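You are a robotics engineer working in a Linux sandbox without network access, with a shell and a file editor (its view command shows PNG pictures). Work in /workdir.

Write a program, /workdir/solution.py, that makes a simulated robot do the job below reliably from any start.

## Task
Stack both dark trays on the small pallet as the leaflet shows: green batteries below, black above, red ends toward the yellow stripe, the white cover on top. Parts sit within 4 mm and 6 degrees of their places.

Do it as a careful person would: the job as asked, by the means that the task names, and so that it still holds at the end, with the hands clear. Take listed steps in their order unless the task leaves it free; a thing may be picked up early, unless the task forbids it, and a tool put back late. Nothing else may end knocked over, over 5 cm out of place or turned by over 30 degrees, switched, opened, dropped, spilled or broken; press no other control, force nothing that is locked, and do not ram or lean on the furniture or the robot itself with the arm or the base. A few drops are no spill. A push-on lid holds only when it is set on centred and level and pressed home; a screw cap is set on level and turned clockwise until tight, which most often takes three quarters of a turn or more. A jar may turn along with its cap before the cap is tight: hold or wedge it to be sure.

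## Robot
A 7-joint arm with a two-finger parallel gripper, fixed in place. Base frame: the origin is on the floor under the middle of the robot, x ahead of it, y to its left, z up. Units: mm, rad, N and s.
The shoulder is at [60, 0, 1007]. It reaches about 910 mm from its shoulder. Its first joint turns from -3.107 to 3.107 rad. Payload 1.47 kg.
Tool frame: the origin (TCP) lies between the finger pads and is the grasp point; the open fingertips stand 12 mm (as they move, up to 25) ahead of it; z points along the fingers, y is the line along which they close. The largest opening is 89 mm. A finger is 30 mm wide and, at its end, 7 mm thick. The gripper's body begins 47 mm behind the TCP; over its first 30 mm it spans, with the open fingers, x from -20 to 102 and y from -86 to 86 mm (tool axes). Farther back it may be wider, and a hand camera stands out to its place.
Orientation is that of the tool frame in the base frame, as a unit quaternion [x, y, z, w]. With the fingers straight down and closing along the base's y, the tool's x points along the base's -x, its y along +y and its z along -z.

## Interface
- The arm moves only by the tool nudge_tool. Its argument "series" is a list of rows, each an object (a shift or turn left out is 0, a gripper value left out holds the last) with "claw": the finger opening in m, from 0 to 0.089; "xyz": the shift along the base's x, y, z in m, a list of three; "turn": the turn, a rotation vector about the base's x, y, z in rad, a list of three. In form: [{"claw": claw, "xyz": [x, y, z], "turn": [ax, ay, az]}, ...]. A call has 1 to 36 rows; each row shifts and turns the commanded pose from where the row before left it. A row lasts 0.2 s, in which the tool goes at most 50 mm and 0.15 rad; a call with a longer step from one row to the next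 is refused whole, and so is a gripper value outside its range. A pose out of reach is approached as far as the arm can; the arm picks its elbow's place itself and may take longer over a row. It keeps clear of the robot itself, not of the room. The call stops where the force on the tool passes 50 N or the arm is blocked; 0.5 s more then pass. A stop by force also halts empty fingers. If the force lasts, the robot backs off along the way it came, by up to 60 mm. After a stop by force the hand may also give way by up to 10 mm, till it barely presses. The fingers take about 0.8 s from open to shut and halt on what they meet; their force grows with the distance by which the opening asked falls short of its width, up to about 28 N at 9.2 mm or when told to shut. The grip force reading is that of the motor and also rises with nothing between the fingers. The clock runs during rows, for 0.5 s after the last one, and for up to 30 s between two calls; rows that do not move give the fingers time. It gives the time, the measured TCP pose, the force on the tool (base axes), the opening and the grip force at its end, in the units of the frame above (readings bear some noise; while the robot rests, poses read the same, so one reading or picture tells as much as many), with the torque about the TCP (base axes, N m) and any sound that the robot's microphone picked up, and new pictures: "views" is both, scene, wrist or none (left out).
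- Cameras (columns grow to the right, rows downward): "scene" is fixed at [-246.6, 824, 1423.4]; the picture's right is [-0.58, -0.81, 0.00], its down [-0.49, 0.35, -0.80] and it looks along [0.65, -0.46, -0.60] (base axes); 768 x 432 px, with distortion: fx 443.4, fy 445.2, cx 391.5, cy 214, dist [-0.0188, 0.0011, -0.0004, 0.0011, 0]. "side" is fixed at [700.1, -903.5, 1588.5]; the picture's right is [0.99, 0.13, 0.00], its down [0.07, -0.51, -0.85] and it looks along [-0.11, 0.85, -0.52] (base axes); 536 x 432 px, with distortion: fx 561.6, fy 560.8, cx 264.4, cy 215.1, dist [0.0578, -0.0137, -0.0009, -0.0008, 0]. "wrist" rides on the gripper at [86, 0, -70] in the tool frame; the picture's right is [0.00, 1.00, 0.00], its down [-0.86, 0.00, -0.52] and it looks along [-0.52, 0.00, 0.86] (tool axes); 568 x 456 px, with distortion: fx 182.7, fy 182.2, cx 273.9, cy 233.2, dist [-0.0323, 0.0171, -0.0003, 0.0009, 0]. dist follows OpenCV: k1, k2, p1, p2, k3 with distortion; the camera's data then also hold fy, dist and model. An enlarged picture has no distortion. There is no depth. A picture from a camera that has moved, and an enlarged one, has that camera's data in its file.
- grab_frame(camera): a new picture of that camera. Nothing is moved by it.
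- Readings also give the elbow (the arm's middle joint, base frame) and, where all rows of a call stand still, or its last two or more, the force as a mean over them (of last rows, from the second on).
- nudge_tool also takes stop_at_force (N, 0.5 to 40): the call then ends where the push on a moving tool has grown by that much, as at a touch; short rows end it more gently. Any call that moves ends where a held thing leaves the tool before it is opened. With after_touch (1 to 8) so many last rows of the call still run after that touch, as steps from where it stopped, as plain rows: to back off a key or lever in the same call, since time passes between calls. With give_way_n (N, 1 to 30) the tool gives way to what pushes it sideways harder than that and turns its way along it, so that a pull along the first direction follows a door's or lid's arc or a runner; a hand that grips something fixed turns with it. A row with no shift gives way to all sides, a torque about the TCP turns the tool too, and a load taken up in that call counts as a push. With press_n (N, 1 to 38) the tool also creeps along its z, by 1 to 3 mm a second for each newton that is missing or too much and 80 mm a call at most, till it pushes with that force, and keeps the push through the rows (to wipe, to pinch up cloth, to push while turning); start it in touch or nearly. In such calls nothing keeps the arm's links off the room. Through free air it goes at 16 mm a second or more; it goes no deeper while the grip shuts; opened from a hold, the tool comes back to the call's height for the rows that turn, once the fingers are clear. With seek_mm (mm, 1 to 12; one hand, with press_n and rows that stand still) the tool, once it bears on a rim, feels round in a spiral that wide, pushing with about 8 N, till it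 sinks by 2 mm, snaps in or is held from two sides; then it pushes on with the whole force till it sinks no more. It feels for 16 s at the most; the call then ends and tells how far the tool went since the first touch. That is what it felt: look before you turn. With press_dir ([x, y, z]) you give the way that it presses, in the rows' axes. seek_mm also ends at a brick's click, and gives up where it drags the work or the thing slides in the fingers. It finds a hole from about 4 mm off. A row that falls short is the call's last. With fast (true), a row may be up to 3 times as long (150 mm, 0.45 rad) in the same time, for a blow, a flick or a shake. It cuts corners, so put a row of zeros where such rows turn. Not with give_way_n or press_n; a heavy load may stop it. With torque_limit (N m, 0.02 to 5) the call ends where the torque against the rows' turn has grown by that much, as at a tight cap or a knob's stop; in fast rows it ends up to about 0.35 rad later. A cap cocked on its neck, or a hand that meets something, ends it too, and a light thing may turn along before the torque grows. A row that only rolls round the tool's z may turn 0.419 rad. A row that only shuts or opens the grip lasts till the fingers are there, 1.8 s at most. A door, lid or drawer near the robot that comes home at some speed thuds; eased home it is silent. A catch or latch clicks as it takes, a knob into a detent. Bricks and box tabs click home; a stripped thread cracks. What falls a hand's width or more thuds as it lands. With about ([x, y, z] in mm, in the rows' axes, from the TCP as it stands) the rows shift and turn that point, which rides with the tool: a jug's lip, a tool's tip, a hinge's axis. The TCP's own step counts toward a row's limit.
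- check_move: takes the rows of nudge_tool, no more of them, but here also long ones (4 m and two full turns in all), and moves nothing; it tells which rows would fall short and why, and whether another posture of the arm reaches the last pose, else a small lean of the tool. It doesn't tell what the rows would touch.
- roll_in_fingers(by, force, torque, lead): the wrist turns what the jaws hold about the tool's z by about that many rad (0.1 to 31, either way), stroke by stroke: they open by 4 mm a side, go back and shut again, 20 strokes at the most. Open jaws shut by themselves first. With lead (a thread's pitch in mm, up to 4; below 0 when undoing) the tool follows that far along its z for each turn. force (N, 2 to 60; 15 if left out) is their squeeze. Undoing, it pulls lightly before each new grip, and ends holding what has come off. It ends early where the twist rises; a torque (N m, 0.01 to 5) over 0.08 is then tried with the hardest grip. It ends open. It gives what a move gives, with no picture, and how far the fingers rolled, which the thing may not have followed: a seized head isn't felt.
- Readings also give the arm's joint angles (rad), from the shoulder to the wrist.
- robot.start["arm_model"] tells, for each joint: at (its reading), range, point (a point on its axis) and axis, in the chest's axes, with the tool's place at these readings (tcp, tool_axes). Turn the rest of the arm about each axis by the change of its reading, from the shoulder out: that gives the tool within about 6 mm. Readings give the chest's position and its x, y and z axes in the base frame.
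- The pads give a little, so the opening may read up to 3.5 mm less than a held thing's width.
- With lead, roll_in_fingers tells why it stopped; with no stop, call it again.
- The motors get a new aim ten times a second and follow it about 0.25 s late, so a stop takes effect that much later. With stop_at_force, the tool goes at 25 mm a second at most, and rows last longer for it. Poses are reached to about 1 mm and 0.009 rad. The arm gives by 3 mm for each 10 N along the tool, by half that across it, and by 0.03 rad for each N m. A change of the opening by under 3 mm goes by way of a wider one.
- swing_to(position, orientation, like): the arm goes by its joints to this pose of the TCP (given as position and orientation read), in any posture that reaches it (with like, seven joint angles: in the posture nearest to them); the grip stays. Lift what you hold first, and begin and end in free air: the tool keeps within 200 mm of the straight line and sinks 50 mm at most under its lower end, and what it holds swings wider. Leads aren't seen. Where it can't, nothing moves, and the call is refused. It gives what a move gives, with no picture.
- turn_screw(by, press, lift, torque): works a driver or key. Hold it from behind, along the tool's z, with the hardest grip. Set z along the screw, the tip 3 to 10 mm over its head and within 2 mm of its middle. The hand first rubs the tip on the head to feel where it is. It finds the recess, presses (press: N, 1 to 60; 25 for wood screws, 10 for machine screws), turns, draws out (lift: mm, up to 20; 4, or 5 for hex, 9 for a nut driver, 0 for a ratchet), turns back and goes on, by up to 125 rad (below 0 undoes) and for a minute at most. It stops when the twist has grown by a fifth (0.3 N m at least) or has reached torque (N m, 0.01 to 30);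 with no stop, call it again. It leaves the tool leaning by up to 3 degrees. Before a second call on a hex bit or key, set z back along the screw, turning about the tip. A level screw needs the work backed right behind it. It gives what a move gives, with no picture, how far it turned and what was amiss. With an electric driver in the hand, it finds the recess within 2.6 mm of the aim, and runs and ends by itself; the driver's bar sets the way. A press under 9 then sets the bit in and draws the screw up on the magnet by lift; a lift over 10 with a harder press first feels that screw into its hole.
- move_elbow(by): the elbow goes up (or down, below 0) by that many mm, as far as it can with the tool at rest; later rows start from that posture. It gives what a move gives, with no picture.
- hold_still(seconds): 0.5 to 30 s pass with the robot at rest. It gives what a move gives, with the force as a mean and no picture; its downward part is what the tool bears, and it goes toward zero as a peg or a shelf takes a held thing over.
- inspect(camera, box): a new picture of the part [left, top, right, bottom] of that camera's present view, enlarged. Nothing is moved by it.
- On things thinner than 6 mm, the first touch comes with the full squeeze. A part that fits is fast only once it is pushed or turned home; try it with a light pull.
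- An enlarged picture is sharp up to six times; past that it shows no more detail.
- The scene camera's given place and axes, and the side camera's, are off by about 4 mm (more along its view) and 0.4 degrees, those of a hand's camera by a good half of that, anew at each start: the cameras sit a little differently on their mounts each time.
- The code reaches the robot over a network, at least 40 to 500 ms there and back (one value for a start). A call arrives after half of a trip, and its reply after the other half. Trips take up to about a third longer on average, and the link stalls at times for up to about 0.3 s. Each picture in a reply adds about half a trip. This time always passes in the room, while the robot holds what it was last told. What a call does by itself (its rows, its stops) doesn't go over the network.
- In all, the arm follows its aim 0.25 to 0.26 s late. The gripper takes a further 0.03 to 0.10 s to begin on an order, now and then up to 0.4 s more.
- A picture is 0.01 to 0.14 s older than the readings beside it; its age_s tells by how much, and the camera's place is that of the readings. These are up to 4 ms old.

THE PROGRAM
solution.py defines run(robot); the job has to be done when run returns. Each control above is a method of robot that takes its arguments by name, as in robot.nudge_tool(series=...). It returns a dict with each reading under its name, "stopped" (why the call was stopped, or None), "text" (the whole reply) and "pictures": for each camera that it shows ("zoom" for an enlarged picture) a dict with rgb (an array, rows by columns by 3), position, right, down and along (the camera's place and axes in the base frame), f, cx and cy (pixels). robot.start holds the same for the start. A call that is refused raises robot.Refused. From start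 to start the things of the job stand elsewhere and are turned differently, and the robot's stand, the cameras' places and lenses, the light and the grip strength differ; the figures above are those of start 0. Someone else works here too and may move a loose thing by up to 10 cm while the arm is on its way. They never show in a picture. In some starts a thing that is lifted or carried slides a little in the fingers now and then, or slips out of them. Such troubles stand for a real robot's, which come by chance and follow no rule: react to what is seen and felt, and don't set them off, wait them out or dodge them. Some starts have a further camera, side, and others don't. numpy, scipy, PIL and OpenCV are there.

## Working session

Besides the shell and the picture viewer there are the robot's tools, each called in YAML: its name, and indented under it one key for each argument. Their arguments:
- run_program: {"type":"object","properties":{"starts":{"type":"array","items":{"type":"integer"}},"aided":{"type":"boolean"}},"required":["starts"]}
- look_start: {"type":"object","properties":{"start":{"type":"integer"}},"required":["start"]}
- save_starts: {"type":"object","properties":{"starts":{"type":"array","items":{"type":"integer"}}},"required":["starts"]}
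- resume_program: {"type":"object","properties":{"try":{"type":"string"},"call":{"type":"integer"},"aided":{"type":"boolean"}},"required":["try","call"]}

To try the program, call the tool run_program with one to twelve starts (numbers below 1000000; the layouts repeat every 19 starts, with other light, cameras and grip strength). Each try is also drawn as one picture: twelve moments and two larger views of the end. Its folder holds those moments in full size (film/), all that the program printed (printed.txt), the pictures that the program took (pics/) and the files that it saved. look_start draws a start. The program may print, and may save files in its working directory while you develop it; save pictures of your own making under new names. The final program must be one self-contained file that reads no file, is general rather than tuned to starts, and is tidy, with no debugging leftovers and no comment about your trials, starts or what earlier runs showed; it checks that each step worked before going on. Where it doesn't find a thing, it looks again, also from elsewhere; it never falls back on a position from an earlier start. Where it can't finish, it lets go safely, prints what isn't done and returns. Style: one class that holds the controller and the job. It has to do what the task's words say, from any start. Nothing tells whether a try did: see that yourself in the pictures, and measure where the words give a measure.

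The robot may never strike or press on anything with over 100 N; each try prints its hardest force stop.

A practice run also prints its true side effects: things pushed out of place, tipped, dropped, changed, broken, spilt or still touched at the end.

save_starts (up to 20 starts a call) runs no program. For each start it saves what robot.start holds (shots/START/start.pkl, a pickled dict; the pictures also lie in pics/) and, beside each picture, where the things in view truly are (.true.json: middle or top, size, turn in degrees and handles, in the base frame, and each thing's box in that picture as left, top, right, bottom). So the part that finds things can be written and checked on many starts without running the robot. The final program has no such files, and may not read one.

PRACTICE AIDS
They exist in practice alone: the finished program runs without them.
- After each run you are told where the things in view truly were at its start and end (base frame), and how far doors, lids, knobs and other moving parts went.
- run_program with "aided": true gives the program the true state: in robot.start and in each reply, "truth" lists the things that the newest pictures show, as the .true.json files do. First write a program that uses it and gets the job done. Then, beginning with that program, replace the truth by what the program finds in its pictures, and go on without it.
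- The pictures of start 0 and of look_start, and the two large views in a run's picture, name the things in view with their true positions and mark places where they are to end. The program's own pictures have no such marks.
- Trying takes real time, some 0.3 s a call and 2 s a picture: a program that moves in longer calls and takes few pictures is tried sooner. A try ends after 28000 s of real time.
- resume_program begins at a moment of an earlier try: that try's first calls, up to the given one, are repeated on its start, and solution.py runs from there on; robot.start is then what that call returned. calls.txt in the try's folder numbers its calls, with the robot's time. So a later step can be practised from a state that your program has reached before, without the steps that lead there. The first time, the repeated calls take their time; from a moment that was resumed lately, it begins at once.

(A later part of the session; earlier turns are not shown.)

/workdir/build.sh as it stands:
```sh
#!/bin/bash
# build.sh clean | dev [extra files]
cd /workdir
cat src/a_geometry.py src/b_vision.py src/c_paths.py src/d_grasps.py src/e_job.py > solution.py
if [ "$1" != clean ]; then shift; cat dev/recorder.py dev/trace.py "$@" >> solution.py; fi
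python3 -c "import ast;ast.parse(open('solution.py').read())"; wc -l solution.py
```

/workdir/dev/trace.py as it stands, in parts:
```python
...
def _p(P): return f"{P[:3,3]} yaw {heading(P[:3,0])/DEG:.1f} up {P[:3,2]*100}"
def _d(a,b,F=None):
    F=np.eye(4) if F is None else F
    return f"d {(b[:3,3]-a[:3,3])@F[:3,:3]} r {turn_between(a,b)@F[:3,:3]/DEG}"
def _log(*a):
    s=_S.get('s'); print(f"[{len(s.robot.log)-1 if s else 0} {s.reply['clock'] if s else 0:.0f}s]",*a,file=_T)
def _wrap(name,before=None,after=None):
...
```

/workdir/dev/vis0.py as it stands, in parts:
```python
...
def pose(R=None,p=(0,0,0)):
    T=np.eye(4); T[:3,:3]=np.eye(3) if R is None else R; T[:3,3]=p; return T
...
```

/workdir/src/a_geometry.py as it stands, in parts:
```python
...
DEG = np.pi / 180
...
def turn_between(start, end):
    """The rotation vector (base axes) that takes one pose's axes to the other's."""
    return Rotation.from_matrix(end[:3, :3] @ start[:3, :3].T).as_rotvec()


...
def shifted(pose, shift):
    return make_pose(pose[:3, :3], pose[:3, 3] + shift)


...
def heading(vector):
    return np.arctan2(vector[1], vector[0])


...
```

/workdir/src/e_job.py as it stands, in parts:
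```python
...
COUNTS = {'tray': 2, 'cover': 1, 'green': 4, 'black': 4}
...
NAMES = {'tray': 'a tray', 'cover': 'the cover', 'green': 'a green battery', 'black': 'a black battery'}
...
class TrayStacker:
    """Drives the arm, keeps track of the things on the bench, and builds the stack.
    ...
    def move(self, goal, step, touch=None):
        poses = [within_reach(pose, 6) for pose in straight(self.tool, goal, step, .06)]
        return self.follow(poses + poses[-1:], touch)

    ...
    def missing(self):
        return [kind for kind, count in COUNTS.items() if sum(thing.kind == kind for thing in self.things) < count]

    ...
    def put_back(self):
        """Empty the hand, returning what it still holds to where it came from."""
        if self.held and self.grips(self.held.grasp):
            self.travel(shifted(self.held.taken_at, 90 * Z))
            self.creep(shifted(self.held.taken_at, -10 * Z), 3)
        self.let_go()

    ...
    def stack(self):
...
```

```bash
cd /workdir && sed -n 270,520p src/e_job.py; cat dev/recorder.py dev/trace.py dev/lib.py dev/common.py dev/t_plan.py
```

```text
                          if thing.kind != 'leaflet' and norm(middle(thing)[:2] - place[:2]) < 150])
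        views = self.views_round(np.array([centre + 160 * toward(angle * DEG) + height * Z
                                           for angle, height in product(range(0, 360, 45), (0, top))]), 280)
        for thing in self.loose():
            if norm(middle(thing)[:2] - place[:2]) < 150 and self.measure(thing, views, slack(4, 2, 1, 3)) < SUPPORT[thing.kind]:
                self.forget(thing)
        while self.missing():
            thing = self.locate(views, centre)
            if not thing:
                break
            self.things.append(thing)

    def search_from(self, place, most):
        """Search the bench, patch by patch outward from a place, till nothing is missing."""
        patches = apply(self.pallet.pose, [(x, y, 0) for x, y in product(range(-480, 481, 240), (-200, 0))])
        for patch in sorted(patches, key=lambda patch: norm(patch[:2] - place[:2]))[:most]:
            if self.missing():
                self.search(patch)

    # ------------------------------------------------------------ choosing what to do

    def clearance(self, shape, pose, things, but, limit):
        """The distance, up to the limit, from a shape to the nearest of the things."""
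        for thing in things:
            if thing is not but:
                limit = gap(shape, pose, SHAPES[thing.kind], thing.pose, limit)
        return limit

    def hand_room(self, thing, pose, grasp):
        """The least gap round the hand as it comes down to a grasp on a thing at this pose."""
        hand, tool = hand_shape(round(grasp.opening)), within_reach(pose @ grasp.pose)
        room = min(8, apply(tool, hand_shape(round(grasp.width)).points)[:, 2].min() - self.bench_height)
        for rise in (0, 20, 45, 80):
            if room > 1:
                room = self.clearance(hand, within_reach(shifted(tool, rise * way_out(tool))), self.things, thing, room)
        return room if room <= 1 or gap(hand, grasp.pose, SHAPES[thing.kind], np.eye(4), 2) > .5 else 0.0

    def grasp_options(self, thing):
        """The grasps that the arm can reach on a thing; the things nearest to the pallet are the cheapest."""
        for grasp in GRASPS[thing.kind]:
            tool = thing.pose @ grasp.pose
            if thing.pose[2, :3] @ grasp.up > .5 and -tool[2, 2] > STEEPEST:
                askew = norm(turn_between(tool, within_reach(tool)))
                if askew <= grasp.give:
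                    cost = grasp.cost + 20 * askew + strain(tool) + apart(thing, self.pallet) / 200
                    yield Record(thing=thing, grasp=grasp, cost=cost + sum(grasp is other for other in self.failed_grasps))

    def plan(self, things, goals):
        """The best way to bring one of the things to one of the goals, or None."""
        best = None
        for option in sorted((option for thing in things for option in self.grasp_options(thing)), key=lambda o: o.cost):
            if best and option.cost >= best.cost:
                break
            thing, grasp = option.thing, option.grasp
            ends = [(strain(tool), goal) for goal in goals for tool in [goal @ grasp.pose]
                    if -tool[2, 2] > STEEPEST and spare_reach(tool) > 10]
            room = self.hand_room(thing, thing.pose, grasp) if ends else 0
            for cost, goal in sorted(ends, key=lambda end: end[0])[:8 if room > 1.5 else 0]:
                if (self.hand_room(thing, goal, grasp) > 1 and
                        self.clearance(SHAPES[thing.kind], goal, self.loose(), thing, 3) > 2):
                    option.cost, option.goal, option.goals = option.cost + cost + (8 - room) / 2, goal, goals
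                    best = option if not best or option.cost < best.cost else best
                    break
        return best

    def plan_aside(self, things):
        """A way to put one of the things on a bare place: upright if it can be, else on its end or its side."""
        views = self.overview() if things else []
        for faces, thing in product(([Z], [X, -X], [Y, -Y]), things):
            places = bare_places(views, self.pallet.pose[:3, 3], norm(SHAPES[thing.kind].corners[-1, :2]) + 30)
            plan = self.plan([thing], [pose for place, up in product(places, faces)
                                       for pose in resting_poses(thing.kind, place, up)])
            if plan:
                return plan
        return None

    def next_move(self, kind, goals):
        """Fallen things go first. What cannot go to a goal goes aside, or else a neighbour that is in its way."""
        wanted = self.loose(kind)
        for things in ([thing for thing in wanted if not self.stands(thing)], wanted):
            plan = self.plan(things, goals) or self.plan_aside(things)
            if plan:
                return plan
        return self.plan_aside([other for other in self.loose() if other.kind != kind and
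                                self.clearance(SHAPES[other.kind], other.pose, wanted, None, 40) < 40])

    # ------------------------------------------------------------ handling

    def approach(self, plan):
        """Look at the planned thing from above and bring the fingers over it; returns the plan as it then stands."""
        thing = plan.thing
        if self.stands(thing):
            self.travel(self.viewpoint(thing, thing.pose @ plan.grasp.pose))
            self.learn(self.detect(self.look(), middle(thing), 200))
            plan = self.plan([thing], plan.goals)
            if not plan:
                raise RuntimeError('there is no longer room to grip it')
        tool = within_reach(thing.pose @ plan.grasp.pose)
        above = shifted(tool, 50 * way_out(tool))
        self.travel(above)
        self.set_opening(plan.grasp.opening)
        if self.creep(above):
            raise RuntimeError('something is in the way')
        return plan

    def pick(self, plan):
        thing, grasp, supposed = plan.thing, plan.grasp, middle(plan.thing)
        support = self.measure(thing, [self.look_at(outline(thing, 10))], slack(5, .5, 0, 3), make_pose(place=supposed))
        if support < SUPPORT[thing.kind] or norm(middle(thing) - supposed) > 9:
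            raise RuntimeError('it is no longer where it was seen')
        tool = within_reach(thing.pose @ grasp.pose)
        self.settle(shifted(tool, 36 * way_out(tool)))
        if self.creep(tool, 3) and norm(self.tool[:3, 3] - tool[:3, 3]) > 4:
            raise RuntimeError('the fingers landed on something')
        self.set_opening(0)
        if not self.grips(grasp):
            raise RuntimeError('the fingers did not close on it')
        thing.grasp, thing.grip, thing.taken_at = grasp, inv(grasp.pose), self.tool
        self.held = thing
        self.move(shifted(self.tool, 20 * Z), 7)

    def see_grip(self):
        """See how the held thing sits in the fingers; it may have slid or swung between them."""
        thing, pivot = self.held, self.tool @ level_pose(15 * Z)
        thing.pose = self.tool @ thing.grip
        view, guess, fits = self.look_at(outline(thing, 15)), thing.pose, []
        for shift, swing in ((4, 4), (12, 6), (12, 15)):
            thing.pose = guess
            support = self.measure(thing, [view], np.array([shift, 1, shift, 2 * DEG, swing * DEG, DEG]), pivot)
            fits.append((support - .01 * len(fits), thing.pose))
        support, thing.pose = max(fits, key=lambda fit: fit[0])
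        if support < SUPPORT[thing.kind]:
            raise RuntimeError('it sits in the fingers in no known way')
        thing.grip = inv(self.tool) @ thing.pose

    def set_down(self, goal):
        """Lower the held thing into its place; where it lands on a rim, lift it and aim again."""
        thing, entry = self.held, ENTRY[self.held.kind]
        self.travel(goal @ inv(thing.grip))
        self.creep(shifted(goal @ inv(thing.grip), (entry + 12) * Z))
        for aside in (0 * X, 0 * X, 1.5 * Y, -1.5 * Y, 1.5 * X, -1.5 * X):
            self.see_grip()
            tool = goal @ level_pose(aside) @ inv(thing.grip)
            self.settle(shifted(tool, (entry + 5) * Z))
            self.creep(shifted(tool, -8 * Z), 2)
            if self.tool[2, 3] - tool[2, 3] < entry / 2 - 1:
                return self.let_go()
            self.move(shifted(self.tool, 12 * Z), 4)
        raise RuntimeError('it does not go into its place')

    def let_go(self):
        """Open the fingers a little and draw them out."""
        thing, self.held = self.held, None
        if thing:
            thing.pose = self.tool @ thing.grip
        self.set_opening(min(self.reply['width'] + 8, WIDE_OPEN))
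        self.move(shifted(self.tool, 50 * way_out(self.tool)), 9)

    def put_back(self):
        """Empty the hand, returning what it still holds to where it came from."""
        if self.held and self.grips(self.held.grasp):
            self.travel(shifted(self.held.taken_at, 90 * Z))
            self.creep(shifted(self.held.taken_at, -10 * Z), 3)
        self.let_go()

    def check(self, thing):
        """Measure from two sides where a thing that was just put down has come to rest."""
        views, tool = [], self.tool
        for aside in (-65, 65):
            self.travel(self.viewpoint(thing, tool, aside))
            if not views:
                self.set_opening(WIDE_OPEN)
            views.append(self.look_at(outline(thing, 10)))
        if self.measure(thing, views, slack(4, 4, 3, 3), make_pose(place=middle(thing))) < SUPPORT[thing.kind]:
            raise RuntimeError('it is not where it was put')

    def recover(self, thing):
        """After a step that failed: free the hand, straighten the arm and look for the thing again."""
        self.put_back()
        self.forget(thing)
        angle = azimuth(self.tool[:3, 3])
        self.move(shifted(self.tool, max(self.bench_height + 290 - self.tool[2, 3], 0) * Z), 25)
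        self.travel(from_polar(450, angle, self.bench_height + 340, *to_polar(self.tool)[3:]))
        self.take_posture(angle)
        self.set_opening(WIDE_OPEN)
        self.search(middle(thing))
        self.search_from(middle(thing), 3)

    # ------------------------------------------------------------ the job

    def place(self, kind, goals):
        """Bring a loose thing of this kind to one of the goals, and return it once it is seen to sit there."""
        thing, twists, self.failed_grasps = None, [90, -90], []
        for attempt in range(16):
            try:
                if thing:
                    self.recover(thing)
                    thing = None
                plan = self.next_move(kind, goals)
                if not plan and not twists:
                    break
                if not plan:
                    self.survey(twists.pop(0))
                    self.search_from(middle(self.pallet), 10)
                    continue
                thing = plan.thing
                plan = self.approach(plan)
                self.failed_grasps.append(plan.grasp)
                self.pick(plan)
                self.set_down(plan.goal)
                self.check(thing)
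                if is_at(thing, goals, 3 if attempt < 2 else 4):
                    thing.fixed = True
                    return thing
                thing = None
            except (RuntimeError, self.robot.Refused) as setback:
                print(f'{NAMES[kind]}: {setback}')
        raise RuntimeError(f'{NAMES[kind]} could not be found or put in its place')

    def stack(self):
        self.find_pallet()
        self.calibrate()
        self.find_leaflet()
        self.survey(-90)
        if self.missing():
            self.survey(90)
        seat = nominal = shifted(self.pallet.pose, DECK_HEIGHT * Z)
        for colour in ('green', 'black'):
            tray = self.place('tray', both_ways(seat))
            yaw = heading(nominal[:3, 0])
            yaw += wrap(2 * (heading(tray.pose[:3, 0]) - yaw)) / 2
            seat = level_pose(np.r_[tray.pose[:2, 3], nominal[2, 3]], yaw)
            for x in POCKETS:
                self.place(colour, [seat @ level_pose((x, 0, POCKET_FLOOR), np.pi / 2)])
            nominal = shifted(nominal, TRAY_PITCH * Z)
            seat = shifted(nominal, np.r_[seat[:2, 3] - nominal[:2, 3], 0] / 2)
        self.place('cover', both_ways(seat))


def run(robot):
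    TrayStacker(robot).stack()
import pickle
class Recorder:
    def __init__(s,robot):
        s._r=robot; s.start=robot.start; s.Refused=robot.Refused; s.log=[('start',{},s._strip(robot.start))]
    def _strip(s,o):
        o=dict(o); o['pictures']={k:{a:b for a,b in p.items() if a!='rgb'} for k,p in o.get('pictures',{}).items()}; return o
    def __getattr__(s,name):
        f=getattr(s._r,name)
        def g(**k):
            try: o=f(**k)
            except s.Refused as e:
                s.log.append((name,k,{'refused':str(e),'pictures':{}})); raise
            s.log.append((name,k,s._strip(o)))
            if len(s.log)%25==0: s.save()
            return o
        return g
    def save(s): pickle.dump(s.log,open('log.pkl','wb'))


import pickle, time, traceback
_T=open('trace.txt','w',buffering=1); _S={}
np.set_printoptions(precision=1,suppress=True,linewidth=200)
def _p(P): return f"{P[:3,3]} yaw {heading(P[:3,0])/DEG:.1f} up {P[:3,2]*100}"
def _d(a,b,F=None):
    F=np.eye(4) if F is None else F
    return f"d {(b[:3,3]-a[:3,3])@F[:3,:3]} r {turn_between(a,b)@F[:3,:3]/DEG}"
def _log(*a):
    s=_S.get('s'); print(f"[{len(s.robot.log)-1 if s else 0} {s.reply['clock'] if s else 0:.0f}s]",*a,file=_T)
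def _wrap(name,before=None,after=None):
    f=getattr(TrayStacker,name,None)
    if f is None: return
    def g(self,*a,**k):
        _S['s']=self; m=before(self,*a,**k) if before else None
        try: r=f(self,*a,**k)
        except RuntimeError as e:
            if not hasattr(e,'seen'): e.seen=1; _log('!!',name,e,'| w',self.reply['width'],'F',self.reply['wrist_force'],'|',self.reply['text'][:200].replace('\n',' ; ') if self.reply['stopped'] else '')
            raise
        if after: after(self,r,m,*a,**k)
        return r
    setattr(TrayStacker,name,g)
_wrap('follow',None,lambda s,r,m,poses,touch=None: (r or (_S.get('v') )) and _log('follow',len(poses),'touch' if r else '',_d(poses[-1],s.tool),'F',s.reply['wrist_force'],s.reply['stopped'] or ''))
_wrap('settle',None,lambda s,r,m,goal: _log('settled',_d(goal,s.tool)))
_wrap('set_opening',None,lambda s,r,m,o: o==0 and _log('shut',s.reply['width'],s.reply['grasp_force'],'F',s.reply['wrist_force']))
def _fit(s,r,m,thing,views,leeway,pivot=None,*a,**k):
    _S['n']=_S.get('n',0)+1
    _log('measure#%d'%_S['n'],thing.kind,f'sup {r:.2f}',_p(thing.pose),_d(m,thing.pose,pivot),f"Fz {s.reply['wrist_force'][2]} w {s.reply['width']}" if s.held else '')
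    _S.setdefault('fits',[]).append(dict(n=_S['n'],calls=[v.call for v in views],kind=thing.kind,guess=m,pose=thing.pose,support=r,slack=leeway,pivot=pivot,mount=s.mount,bench=s.bench_colour,
        others=[(o.kind,o.pose) for o in s.things if o is not thing and o.kind!='leaflet' and norm(middle(o)-middle(thing))<260]))
_wrap('measure',lambda s,thing,*a,**k: thing.pose,_fit)
_wrap('wrist_view',None,lambda s,r,m,p: setattr(r,'call',len(s.robot.log)-1))
def _cal(s,r,m):
    _log('pallet',_p(s.pallet.pose),'mount',s.mount[:3,3],Rotation.from_matrix(s.mount[:3,:3]).as_rotvec()*1000,'bench',s.bench_colour); pickle.dump((s.pallet.pose,s.mount),open('cal.pkl','wb'))
_wrap('calibrate',None,_cal)
_wrap('find_leaflet',None,lambda s,r,m: _log('leaflet',[_p(t.pose) for t in s.things if t.kind=='leaflet']))
_wrap('survey',None,lambda s,r,m,*a,**k: _log('survey',' | '.join(f'{t.kind} {t.pose[:3,3]} {heading(t.pose[:3,0])/DEG:.0f} q{t.quality:.2f}' for t in s.things if not t.fixed)))
def _plan(s,r,m,things,goals,*a,**k):
    if not r: return _log('plan none',len(things))
    g=r.grasp; tip=apply(g.pose,[0,0,fingertip(g.width)])
    _log(f'plan {r.thing.kind} {r.thing.pose[:3,3]} cost {r.cost:.1f} w {g.width} open {g.opening} tip {tip} z {g.pose[:3,2]*100} twists {to_polar(r.thing.pose@g.pose)[3]/DEG:.0f} {to_polar(r.goal@g.pose)[3]/DEG:.0f} ({time.time()-m:.1f}s)')
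_wrap('plan',lambda *a,**k: time.time(),_plan)
_wrap('is_seated',None,lambda s,r,m,thing,goals: _log('SEATED' if r else '!! NOT SEATED',thing.kind,_d(min(goals,key=lambda g:norm(turn_between(g,thing.pose))),thing.pose,s.pallet.pose)))
_wrap('recover',None,lambda s,r,m,*a,**k: _log('recovered'))
for _n in ('travel','approach','pick','feel_grip','set_down','place'): _wrap(_n)
_run=run
def run(robot):
    robot=Recorder(robot)
    try: _run(robot)
    except Exception: _log('!! CRASH',traceback.format_exc()); print('crash',traceback.format_exc()[-300:])
    finally: robot.save(); pickle.dump(_S.get('fits',[]),open('fits.pkl','wb'))
import pickle,glob,time,sys,json,os,re
import numpy as np,cv2
from mont import mont
np.set_printoptions(precision=1,suppress=True,linewidth=160)
def src(*names):
    return ''.join(open(f'/workdir/src/{n}.py').read() for n in names)
def load_log(d):
    log=pickle.load(open(f'{d}/log.pkl','rb'))
    files={c:sorted(glob.glob(f'{d}/pics/*_{c}.png'),key=lambda f:int(os.path.basename(f).split('_')[0])) for c in('zoom','wrist','scene','side')}
    for i,(n,k,o) in enumerate(log):
        for c,p in o['pictures'].items(): p['path']=files[c].pop(0)
    return log
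def pic(p):
    p=dict(p); p['rgb']=cv2.imread(p['path'])[:,:,::-1].copy(); return p
def kind_of(name): return next((k for k in ('tray','green','black','cover','pallet','leaflet') if k in name),None)
def truth(log):
    T={}
    for n,k,o in log:
        for t in o.get('truth',[]) or []: T[(t['name'],tuple(t['centre']))]=t
    return list(T.values())
from lib import *
exec(src('a_geometry','b_vision','c_paths'))
def views_of(d,mount=None):
    log=load_log(d); out=[]
    if mount is None: mount=pickle.load(open(f'{d}/cal.pkl','rb'))[1]
    for i,(n,k,o) in enumerate(log):
        if 'position' in o: tool=make_pose(Rotation.from_quat(o['orientation']).as_matrix(),o['position']); w=o['width']
        for c,p in o['pictures'].items():
            if i and c in('wrist','zoom'):
                v=make_view(pic(p),mount,(hand_shape(round(w),3),tool)); v.call=i; v.cam=c; v.tool=tool; out.append(v)
    b=bench_colour(out[:6],pickle.load(open(f'{d}/cal.pkl','rb'))[0])
    for v in out: v.bench=b
    return log,out
def draw(v,items,scale=1):
    im=cv2.resize(v.rgb[:,:,::-1].astype(np.uint8),None,fx=scale,fy=scale)
    for shape,pose,col in items:
        e=visible_edges(v,shape,pose,[])
        for p in project(v,apply(pose,e.points)): cv2.circle(im,tuple(int(a) for a in np.rint((p+.5)*scale-.5)),0,col,-1)
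    return im
from lib import *
exec(src('a_geometry','b_vision','c_paths','d_grasps','e_job'))
from lay import things
def world(s):
    T={(t['name'],tuple(t['centre'])):t for t in things(s)}
    for d in glob.glob('runs/00[78]_start*'):
        if int(d.split('start')[1])%19==s:
            for t in truth(load_log(d)): T[(t['name'],tuple(t['centre']))]=t
    st=pickle.load(open(f'shots/{s}/start.pkl','rb'))
    J=TrayStacker(Record(start=st))
    for t in T.values():
        k=kind_of(t['name'])
        if not k: continue
        p=level_pose([*t['centre'][:2],740],t['yaw']*DEG)
        if k=='leaflet': p=p@make_pose(turn(-LEAFLET_LEAN*X),[0,-96,0])
        J.things.append(Record(kind=k,pose=p,fixed=k in('pallet','leaflet')))
    P=[t for t in J.things if t.kind=='pallet']
    if not P:
        p=match_pattern(make_view(st['pictures']['scene']),PATTERNS['pallet'],np.array([60,0,740.]),900)[0][1]
        P=[Record(kind='pallet',pose=p,fixed=True)]; J.things+=P
    J.pallet=P[0]; return J
if __name__=='__main__':
  for s in range(19):
    J=world(s); seat=shifted(J.pallet.pose,DECK_HEIGHT*Z); o=''; t0=time.time()
    def go(kind,goals):
        global o
        r=J.plan([t for t in J.things if t.kind==kind and not t.fixed],goals)
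        if not r: o+=f' {kind} NONE;'; return
        g=r.grasp; tip=apply(g.pose,[0,0,fingertip(g.width)])
        if kind=='tray' or r.cost>1.5: o+=f' {kind} c{r.cost:.1f} w{g.width:.0f}/{g.opening:.0f} tip{tip[:2].round().astype(int)} lean{np.arcsin(g.pose[2,0])/DEG:.0f};'
        r.thing.pose=r.goal; r.thing.fixed=True
    for c in('green','black'):
        go('tray',both_ways(seat))
        for x in POCKETS: go(c,[seat@level_pose((x,0,POCKET_FLOOR),np.pi/2)])
        seat=shifted(seat,TRAY_PITCH*Z)
    go('cover',both_ways(seat)); print(s,'L' if any(t.kind=='leaflet' for t in J.things) else '-',f'{time.time()-t0:.0f}s',o)
```

```bash
cd /workdir && python3 - <<'EOF'
import re
t=open('dev/trace.py').read()
t=t.replace("""f'{t.kind} {t.pose[:3,3]} {heading(t.pose[:3,0])/DEG:.0f} q{t.quality:.2f}' for t in s.things if not t.fixed)))""",
"""f'{t.kind} {t.pose[:3,3]} {heading(t.pose[:3,0])/DEG:.0f} q{getattr(t,"quality",0):.2f}' for t in s.things if not t.fixed)))""")
t=t.replace("""_wrap('is_seated',None,lambda s,r,m,thing,goals: _log('SEATED' if r else '!! NOT SEATED',thing.kind,_d(min(goals,key=lambda g:norm(turn_between(g,thing.pose))),thing.pose,s.pallet.pose)))
""","""_is_at=is_at
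def is_at(thing,goals,limit):
    r=_is_at(thing,goals,limit); s=_S['s']
    _log('SEATED' if r else '!! NOT SEATED',thing.kind,_d(min(goals,key=lambda g:norm(turn_between(g,thing.pose))),thing.pose,s.pallet.pose))
    return r
def _loc(s,r,m,views,centre):
    _log('locate',centre,'missing',s.missing(),'->',(r.kind,_p(r.pose)) if r else None,f'({time.time()-m:.1f}s)')
    _S.setdefault('locs',[]).append(dict(calls=[v.call for v in views],centre=centre,things=[(o.kind,o.pose,o.fixed) for o in s.things],missing=s.missing(),found=(r.kind,r.pose) if r else None,mount=s.mount,bench=s.bench_colour))
_wrap('locate',lambda *a,**k: time.time(),_loc)
_wrap('search',lambda s,p: _log('search',p))
_wrap('forget',lambda s,t: _log('forget',t.kind,t.pose[:3,3]))
_wrap('plan_aside',None,lambda s,r,m,things: things and _log('aside',len(things),_p(r.goal) if r else None))
_wrap('creep',None,lambda s,r,m,goal,*a: r and _log('creep touch',_d(goal,s.tool)))
""")
t=t.replace("'feel_grip','set_down','place'","'see_grip','set_down','place','check','put_back','let_go'")
t=t.replace("pickle.dump(_S.get('fits',[]),open('fits.pkl','wb'))","pickle.dump(_S.get('fits',[]),open('fits.pkl','wb')); pickle.dump(_S.get('locs',[]),open('locs.pkl','wb'))")
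t=t.replace("except RuntimeError as e:\n            if not hasattr","except (RuntimeError,self.robot.Refused) as e:\n            if not hasattr")
t=t.replace("'bench',s.bench_colour)","'bench',s.bench_colour,s.bench_height)")
open('dev/trace.py','w').write(t)

e=open('src/e_job.py').read()
e=e.replace('''

def run(robot):
    TrayStacker(robot).stack()
''','''
    def withdraw(self):
        """Leave the hand empty and well above everything."""
        if self.held:
            self.put_back()
        self.move(shifted(self.tool, max(self.bench_height + 330 - self.tool[2, 3], 0) * Z), 25)

    def work(self):
        for step in (self.stack, self.withdraw):
            try:
                step()
            except (RuntimeError, self.robot.Refused) as failure:
                print(f'Stopped: {failure}.')
        placed = [thing.kind for thing in self.things if thing.fixed]
        left = [NAMES[kind] for kind, count in COUNTS.items() for _ in range(count - placed.count(kind))]
        print('Not stacked: ' + ', '.join(left) + '.' if left else 'The stack is complete.')


def run(robot):
    TrayStacker(robot).work()
''')
open('src/e_job.py','w').write(e)
EOF
./build.sh dev
```

```text
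1441 solution.py
```

run_program:
  starts: [0,9,4,13,3,2]

```text
start 0: the program ran to its end; ended at 695 s after 334 calls; force stops 0; side effects: none; picture: runs/011_start0/film.png
truly, at the start (base frame, mm): dark pocket tray middle [341.0, 678.0, 780.0], turned 97.0 degrees; slim green battery middle [301.0, 374.0, 769.0], turned 130.0 degrees; slim green battery middle [129.0, 621.0, 769.0], turned 27.0 degrees; slim green battery middle [233.0, 489.0, 769.0], turned 135.0 degrees; slim green battery middle [359.0, 441.0, 769.0], turned 136.0 degrees; dark pocket tray middle [856.0, 78.0, 780.0], turned -111.0 degrees; slim black battery middle [618.0, 110.0, 769.0], turned -102.0 degrees; slim black battery middle [716.0, 223.0, 769.0], turned -159.0 degrees; slim black battery middle [722.0, -25.0, 769.0], turned -37.0 degrees; slim black battery middle [578.0, 36.0, 769.0], turned 136.0 degrees; stack cover middle [468.0, 211.0, 759.0], turned -50.0 degrees
truly, at the end (base frame, mm): dark pocket tray middle [585.0, 373.0, 820.0], turned 135.0 degrees; slim green battery middle [567.0, 391.0, 821.0], turned 45.0 degrees; slim green battery middle [638.0, 319.0, 821.0], turned 45.0 degrees; slim green battery middle [603.0, 355.0, 821.0], turned 45.0 degrees; slim green battery middle [533.0, 426.0, 821.0], turned 45.0 degrees; dark pocket tray middle [584.0, 373.0, 893.0], turned -45.0 degrees; slim black battery middle [531.0, 426.0, 894.0], turned 45.0 degrees; slim black battery middle [636.0, 319.0, 894.0], turned 45.0 degrees; slim black battery middle [601.0, 354.0, 894.0], turned 45.0 degrees; slim black battery middle [567.0, 391.0, 894.0], turned 45.0 degrees; stack cover middle [584.0, 371.0, 945.0], turned -45.0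 degrees; small pallet middle [584.0, 372.0, 763.0], turned -45.0 degrees
a black battery: it slipped out of the fingers
The stack is complete.

start 9: the program ran to its end; ended at 762 s after 366 calls; force stops 0; side effects: none; picture: runs/011_start9/film.png
truly, at the start (base frame, mm): dark pocket tray middle [335.0, 649.0, 780.0], turned -45.0 degrees; slim green battery middle [341.0, 368.0, 769.0], turned 50.0 degrees; slim green battery middle [324.0, 472.0, 769.0], turned 77.0 degrees; slim green battery middle [199.0, 420.0, 769.0], turned 46.0 degrees; slim green battery middle [216.0, 526.0, 769.0], turned 137.0 degrees; dark pocket tray middle [825.0, 140.0, 780.0], turned -6.0 degrees; slim black battery middle [529.0, 72.0, 769.0], turned 53.0 degrees; slim black battery middle [771.0, -90.0, 769.0], turned 47.0 degrees; slim black battery middle [612.0, 25.0, 769.0], turned -10.0 degrees; slim black battery middle [640.0, -64.0, 769.0], turned 49.0 degrees; stack cover middle [409.0, 201.0, 759.0], turned -52.0 degrees
truly, at the end (base frame, mm): dark pocket tray middle [549.0, 337.0, 820.0], turned -45.0 degrees; slim green battery middle [497.0, 391.0, 821.0], turned 45.0 degrees; slim green battery middle [532.0, 354.0, 821.0], turned 45.0 degrees; slim green battery middle [566.0, 319.0, 821.0], turned 45.0 degrees; slim green battery middle [602.0, 283.0, 821.0], turned 45.0 degrees; dark pocket tray middle [549.0, 336.0, 893.0], turned -45.0 degrees; slim black battery middle [496.0, 389.0, 894.0], turned 44.0 degrees; slim black battery middle [600.0, 283.0, 894.0], turned 45.0 degrees; slim black battery middle [531.0, 353.0, 894.0], turned 44.0 degrees; slim black battery middle [565.0, 318.0, 894.0], turned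 45.0 degrees; stack cover middle [548.0, 335.0, 945.0], turned -45.0 degrees; small pallet middle [549.0, 336.0, 763.0], turned -45.0 degrees; leaflet middle [722.0, 550.0, 873.0], turned -45.0 degrees
a green battery: it slipped out of the fingers
a green battery: it slipped out of the fingers
The stack is complete.

start 4: the program ran to its end; ended at 846 s after 407 calls; force stops 0; side effects: none; picture: runs/011_start4/film.png
truly, at the start (base frame, mm): dark pocket tray middle [292.0, 617.0, 780.0], turned -150.0 degrees; slim green battery middle [413.0, 557.0, 769.0], turned -142.0 degrees; slim green battery middle [369.0, 351.0, 769.0], turned -156.0 degrees; slim green battery middle [279.0, 421.0, 769.0], turned 54.0 degrees; slim green battery middle [321.0, 287.0, 769.0], turned 138.0 degrees; dark pocket tray middle [861.0, 170.0, 780.0], turned -2.0 degrees; slim black battery middle [585.0, 42.0, 769.0], turned 30.0 degrees; slim black battery middle [675.0, 54.0, 769.0], turned 42.0 degrees; slim black battery middle [781.0, 11.0, 769.0], turned 130.0 degrees; slim black battery middle [789.0, -137.0, 769.0], turned -105.0 degrees; stack cover middle [482.0, 187.0, 759.0], turned -50.0 degrees
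truly, at the end (base frame, mm): dark pocket tray middle [617.0, 335.0, 820.0], turned 135.0 degrees; slim green battery middle [670.0, 281.0, 821.0], turned 45.0 degrees; slim green battery middle [635.0, 318.0, 821.0], turned 45.0 degrees; slim green battery middle [564.0, 389.0, 821.0], turned 45.0 degrees; slim green battery middle [600.0, 352.0, 821.0], turned 45.0 degrees; dark pocket tray middle [619.0, 336.0, 893.0], turned -45.0 degrees; slim black battery middle [601.0, 354.0, 894.0], turned 44.0 degrees; slim black battery middle [566.0, 388.0, 894.0], turned 45.0 degrees; slim black battery middle [636.0, 318.0, 894.0], turned 45.0 degrees; slim black battery middle [902.0, -92.0, 752.0], turned -82.0 degrees; stack cover middle [482.0, 187.0, 759.0], turned -50.0 degrees
a green battery: it slipped out of the fingers
a black battery: it slipped out of the fingers
Stopped: a black battery could not be found or put in its place.
Not stacked: the cover, a black battery.

start 13: the program ran to its end; ended at 622 s after 309 calls; force stops 0; side effects: none; picture: runs/011_start13/film.png
truly, at the start (base frame, mm): dark pocket tray middle [419.0, 688.0, 780.0], turned 67.0 degrees; slim green battery middle [345.0, 408.0, 769.0], turned 93.0 degrees; slim green battery middle [238.0, 342.0, 769.0], turned -150.0 degrees; slim green battery middle [204.0, 427.0, 769.0], turned -152.0 degrees; slim green battery middle [101.0, 534.0, 769.0], turned -38.0 degrees; dark pocket tray middle [820.0, 112.0, 780.0], turned -157.0 degrees; slim black battery middle [564.0, 97.0, 769.0], turned 29.0 degrees; slim black battery middle [624.0, -12.0, 769.0], turned -21.0 degrees; slim black battery middle [507.0, 10.0, 769.0], turned -54.0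 degrees; slim black battery middle [720.0, -132.0, 769.0], turned 106.0 degrees; stack cover middle [436.0, 202.0, 759.0], turned -42.0 degrees; small pallet middle [548.0, 336.0, 763.0], turned -45.0 degrees
truly, at the end (base frame, mm): dark pocket tray middle [548.0, 336.0, 893.0], turned -45.0 degrees; slim green battery middle [495.0, 388.0, 821.0], turned 45.0 degrees; slim green battery middle [602.0, 283.0, 821.0], turned 45.0 degrees; slim green battery middle [531.0, 353.0, 821.0], turned 45.0 degrees; slim green battery middle [567.0, 318.0, 821.0], turned 45.0 degrees; dark pocket tray middle [548.0, 336.0, 820.0], turned 135.0 degrees; slim black battery middle [496.0, 390.0, 894.0], turned 46.0 degrees; slim black battery middle [567.0, 319.0, 894.0], turned 45.0 degrees; slim black battery middle [531.0, 354.0, 894.0], turned 45.0 degrees; slim black battery middle [601.0, 284.0, 894.0], turned 45.0 degrees; stack cover middle [549.0, 336.0, 945.0], turned -45.0 degrees; small pallet middle [548.0, 336.0, 763.0], turned -45.0 degrees; leaflet middle [714.0, 508.0, 873.0], turned -41.0 degrees
The stack is complete.

start 3: the program ran to its end; ended at 686 s after 341 calls; force stops 0; side effects: none; picture: runs/011_start3/film.png
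truly, at the start (base frame, mm): dark pocket tray middle [315.0, 735.0, 780.0], turned -166.0 degrees; slim green battery middle [198.0, 478.0, 769.0], turned -134.0 degrees; slim green battery middle [64.0, 640.0, 769.0], turned -83.0 degrees; slim green battery middle [104.0, 550.0, 769.0], turned 32.0 degrees; slim green battery middle [146.0, 505.0, 769.0], turned 40.0 degrees; dark pocket tray middle [795.0, 223.0, 780.0], turned 32.0 degrees; slim black battery middle [564.0, 278.0, 769.0], turned 142.0 degrees; slim black battery middle [532.0, 187.0, 769.0], turned -127.0 degrees; slim black battery middle [686.0, 46.0, 769.0], turned 125.0 degrees; slim black battery middle [560.0, 53.0, 769.0], turned -28.0 degrees; stack cover middle [331.0, 348.0, 759.0], turned -47.0 degrees
truly, at the end (base frame, mm): dark pocket tray middle [478.0, 480.0, 820.0], turned 135.0 degrees; slim green battery middle [497.0, 462.0, 821.0], turned 45.0 degrees; slim green battery middle [532.0, 426.0, 821.0], turned 45.0 degrees; slim green battery middle [460.0, 498.0, 821.0], turned 45.0 degrees; slim green battery middle [426.0, 533.0, 821.0], turned 45.0 degrees; dark pocket tray middle [479.0, 479.0, 893.0], turned 135.0 degrees; slim black battery middle [426.0, 531.0, 894.0], turned 45.0 degrees; slim black battery middle [532.0, 427.0, 894.0], turned 45.0 degrees; slim black battery middle [496.0, 462.0, 894.0], turned 46.0 degrees; slim black battery middle [460.0, 497.0, 894.0], turned 46.0 degrees; stack cover middle [479.0, 480.0, 945.0], turned -45.0 degrees; small pallet middle [478.0, 478.0, 763.0], turned -45.0 degrees; leaflet middle [768.0, 624.0, 873.0], turned -43.0 degrees
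The stack is complete.

start 2: the program ran to its end; ended at 609 s after 303 calls; force stops 0; side effects: none; picture: runs/011_start2/film.png
truly, at the start (base frame, mm): dark pocket tray middle [325.0, 752.0, 780.0], turned -28.0 degrees; slim green battery middle [310.0, 415.0, 769.0], turned 87.0 degrees; slim green battery middle [400.0, 535.0, 769.0], turned -120.0 degrees; slim green battery middle [195.0, 515.0, 769.0], turned 124.0 degrees; slim green battery middle [256.0, 631.0, 769.0], turned -29.0 degrees; dark pocket tray middle [816.0, 248.0, 780.0], turned -50.0 degrees; slim black battery middle [582.0, 178.0, 769.0], turned 42.0 degrees; slim black battery middle [631.0, 162.0, 769.0], turned 42.0 degrees; slim black battery middle [760.0, 108.0, 769.0], turned 160.0 degrees; slim black battery middle [753.0, -31.0, 769.0], turned -110.0 degrees; stack cover middle [464.0, 302.0, 759.0], turned -40.0 degrees
truly, at the end (base frame, mm): dark pocket tray middle [586.0, 444.0, 893.0], turned -45.0 degrees; slim green battery middle [532.0, 497.0, 821.0], turned 45.0 degrees; slim green battery middle [638.0, 390.0, 821.0], turned 45.0 degrees; slim green battery middle [567.0, 462.0, 821.0], turned 45.0 degrees; slim green battery middle [602.0, 427.0, 821.0], turned 45.0 degrees; dark pocket tray middle [584.0, 443.0, 820.0], turned -45.0 degrees; slim black battery middle [603.0, 427.0, 894.0], turned 45.0 degrees; slim black battery middle [638.0, 391.0, 894.0], turned 45.0 degrees; slim black battery middle [568.0, 462.0, 894.0], turned 45.0 degrees; slim black battery middle [533.0, 497.0, 894.0], turned 45.0 degrees; stack cover middle [584.0, 444.0, 945.0], turned -45.0 degrees; small pallet middle [584.0, 442.0,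 763.0], turned -45.0 degrees
The stack is complete.
```

```bash
cd /workdir && for s in 0 9 4 13 3 2; do echo "=== $s"; grep -E '!!|pallet \[|leaflet|locate|search|aside|forget|recovered|plan none' runs/011_start$s/trace.txt | cut -c1-260; done
```

```text
=== 0
[13 28s] pallet [584.3 371.1 740.2] yaw -45.1 up [ -0.  -0. 100.] mount [-0.1 -1.1 -2.6] [ 0.  -3.2 -0.8] bench [160.  163.2 150.7] 740.2238040052058
[15 35s] leaflet ['[754.6 479.5 740.2] yaw -49.3 up [34.4 29.6 89.1]']
[23 52s] plan none 0
[50 112s] plan none 0
[75 164s] plan none 0
[99 213s] plan none 0
[123 263s] plan none 0
[148 315s] plan none 0
[172 364s] plan none 0
[199 423s] plan none 0
[226 475s] plan none 0
[237 499s] !! follow it slipped out of the fingers | w 0.0 F [-0.7, 1.1, -0.5] | clock: 499.2 ; position: [761.5, 217.5, 871.3] ; orientation: [0.996, 0.067, 0.057, -0.014] ; wrist_force: [-0.7, 1.1, -0.5] ; torque: [-0.14, -0.06, -0.04] ; width: 0.0 ; grasp_f
[239 503s] forget black [767.2 219.3 820.7]
[243 511s] search [764.  218.3 849.5]
[253 532s] locate [764.  218.3 740.2] missing ['black'] -> ('black', '[772.8 132.9 739.9] yaw -12.8 up [-2.4 -6.7 99.7]') (5.9s)
[253 532s] recovered
[277 584s] plan none 0
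[304 639s] plan none 0
=== 9
[13 28s] pallet [548.1 334.9 739.5] yaw -45.3 up [  0.   0. 100.] mount [-1.2 -0.5  3.8] [-2.1 -3.4  6.2] bench [167.  169.3 149.7] 739.4654435906024
[15 35s] leaflet ['[657.3 482.8 739.5] yaw -45.3 up [32.3 31.9 89.1]']
[23 52s] plan none 0
[47 110s] plan none 0
[72 159s] plan none 0
[107 220s] plan none 0
[119 245s] !! follow it slipped out of the fingers | w 0.0 F [0.4, -0.7, 0.5] | clock: 245.2 ; position: [233.3, 392.6, 863.0] ; orientation: [0.922, 0.387, 0.001, -0.001] ; wrist_force: [0.4, -0.7, 0.5] ; torque: [0.03, 0.11, 0.01] ; width: 0.0 ; grasp_force:
[121 249s] forget green [233.4 392.7 812.1]
[125 256s] search [233.3 392.7 841.1]
[135 277s] locate [233.3 392.7 739.5] missing ['green'] -> ('green', '[200.4 419.5 740.1] yaw 45.6 up [  0.6  -0.3 100. ]') (6.5s)
[135 277s] recovered
[135 277s] plan none 0
[162 338s] plan none 0
[174 363s] !! follow it slipped out of the fingers | w 0.1 F [0.8, -0.2, -0.2] | clock: 363.4 ; position: [415.3, 497.2, 864.0] ; orientation: [0.653, 0.757, 0.0, 0.003] ; wrist_force: [0.8, -0.2, -0.2] ; torque: [0.03, 0.03, 0.0] ; width: 0.1 ; grasp_force: 2
[176 367s] forget green [415.5 497.  813.1]
[180 375s] search [415.4 497.1 842.1]
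[190 396s] locate [415.4 497.1 739.5] missing ['green'] -> ('green', '[368.2 518.3 739.1] yaw 111.8 up [  0.   -0.7 100. ]') (6.5s)
[190 396s] recovered
[190 396s] plan none 0
[216 460s] plan none 0
[241 508s] plan none 0
[265 559s] plan none 0
[290 610s] plan none 0
[315 660s] plan none 0
[340 711s] plan none 0
=== 4
[13 27s] pallet [619.4 336.2 739. ] yaw -45.2 up [  0.   0. 100.] mount [-2.4  0.9  6.2] [ 3.3 -4.6  3.6] bench [156.5 161.6 151.6] 738.9904405439253
[15 33s] leaflet ['[817.5 433.5 739. ] yaw -48.7 up [34.1 30.  89.1]']
[23 49s] plan none 0
[50 112s] plan none 0
[79 164s] plan none 0
[90 189s] !! follow it slipped out of the fingers | w 0.0 F [-0.4, -0.4, -0.2] | clock: 188.7 ; position: [337.0, 274.2, 863.8] ; orientation: [0.41, 0.912, 0.001, 0.003] ; wrist_force: [-0.4, -0.4, -0.2] ; torque: [0.01, 0.03, -0.02] ; width: 0.0 ; grasp_forc
[92 192s] forget green [329.4 283.1 812.8]
[96 200s] search [329.2 283.2 841.8]
[106 219s] locate [329.2 283.2 739. ] missing ['green'] -> None (6.7s)
[106 219s] search [308.4 365.8 739. ]
[117 251s] locate [308.4 365.8 739. ] missing ['green'] -> ('green', '[335.3 284.4 739.6] yaw 141.2 up [ -1.3   0.  100. ]') (4.8s)
[117 251s] recovered
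[117 251s] plan none 0
[149 316s] plan none 0
[174 368s] plan none 0
[202 431s] plan none 0
[230 481s] plan none 0
[258 532s] plan none 0
[284 580s] plan none 0
[310 629s] plan none 0
[324 658s] !! follow it slipped out of the fingers | w 0.0 F [0.8, 1.7, -0.4] | clock: 658.3 ; position: [843.6, -9.1, 870.4] ; orientation: [0.839, -0.518, 0.128, -0.104] ; wrist_force: [0.8, 1.7, -0.4] ; torque: [-0.17, -0.02, -0.03] ; width: 0.0 ; grasp_for
[326 662s] forget black [860.   -7.  822.2]
[330 671s] search [850.7  -8.2 849.7]
[340 690s] locate [850.7  -8.2 739. ] missing ['black'] -> ('black', '[875.3 -95.4 751.1] yaw -82.6 up [99.1 12.8 -4.5]') (4.9s)
[340 690s] recovered
[340 690s] plan none 1
[348 707s] plan none 1
[348 707s] plan none 1
[348 707s] plan none 1
[348 707s] aside 1 None
[348 707s] plan none 1
[356 724s] plan none 1
[356 724s] plan none 1
[356 724s] plan none 1
[356 724s] aside 1 None
[365 745s] plan none 1
[374 769s] plan none 1
[374 769s] plan none 1
[374 769s] plan none 1
[374 769s] aside 1 None
[374 769s] plan none 1
[382 787s] plan none 1
[382 787s] plan none 1
[382 787s] plan none 1
[382 787s] aside 1 None
[390 804s] plan none 1
[398 825s] plan none 1
[398 825s] plan none 1
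[398 825s] plan none 1
[398 825s] aside 1 None
[398 825s] plan none 1
[406 842s] plan none 1
[406 842s] plan none 1
[406 842s] plan none 1
[406 842s] aside 1 None
[406 842s] !! place a black battery could not be found or put in its place | w 88.7 F [0.0, 0.0, 0.0] | 
=== 13
[13 27s] pallet [548.5 336.4 740.2] yaw -45.0 up [  0.   0. 100.] mount [ 2.5  0.2 -1. ] [ 0.5  0.9 -1.4] bench [154.3 153.9 140. ] 740.2471913215654
[15 34s] leaflet ['[653.9 438.1 740.2] yaw -41.3 up [30.  34.1 89.1]']
[23 50s] plan none 0
[50 110s] plan none 0
[75 160s] plan none 0
[101 215s] plan none 0
[124 263s] plan none 0
[151 320s] plan none 0
[179 372s] plan none 0
[207 425s] plan none 0
[232 474s] plan none 0
[260 524s] plan none 0
[284 573s] plan none 0
=== 3
[13 28s] pallet [477.8 477.5 740.2] yaw -45.0 up [  0.   0. 100.] mount [ 3.3 -0.5 -0.8] [ 1.   1.4 -1. ] bench [138.7 139.6 128.3] 740.207941737674
[15 34s] leaflet ['[704.1 554.8 740.2] yaw -43.1 up [31.  33.1 89.1]']
[23 50s] plan none 0
[46 106s] plan none 0
[90 185s] plan none 0
[128 254s] plan none 0
[158 315s] plan none 0
[186 373s] plan none 0
[210 418s] plan none 0
[237 474s] plan none 0
[264 529s] plan none 0
[287 578s] plan none 0
[314 636s] plan none 0
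=== 2
[13 27s] pallet [583.9 442.3 739.9] yaw -45.1 up [  0.   0. 100.] mount [ 1.1 -0.2 -2.7] [-3.1  0.4  3. ] bench [159.3 160.6 140.4] 739.92195176183
[15 33s] leaflet ['[748.9 519.5 739.9] yaw -57.3 up [38.2 24.5 89.1]']
[23 49s] plan none 0
[50 108s] plan none 0
[74 155s] plan none 0
[104 210s] plan none 0
[127 254s] plan none 0
[151 304s] plan none 0
[176 356s] plan none 0
[202 414s] plan none 0
[226 465s] plan none 0
[250 510s] plan none 0
[277 559s] plan none 0
```

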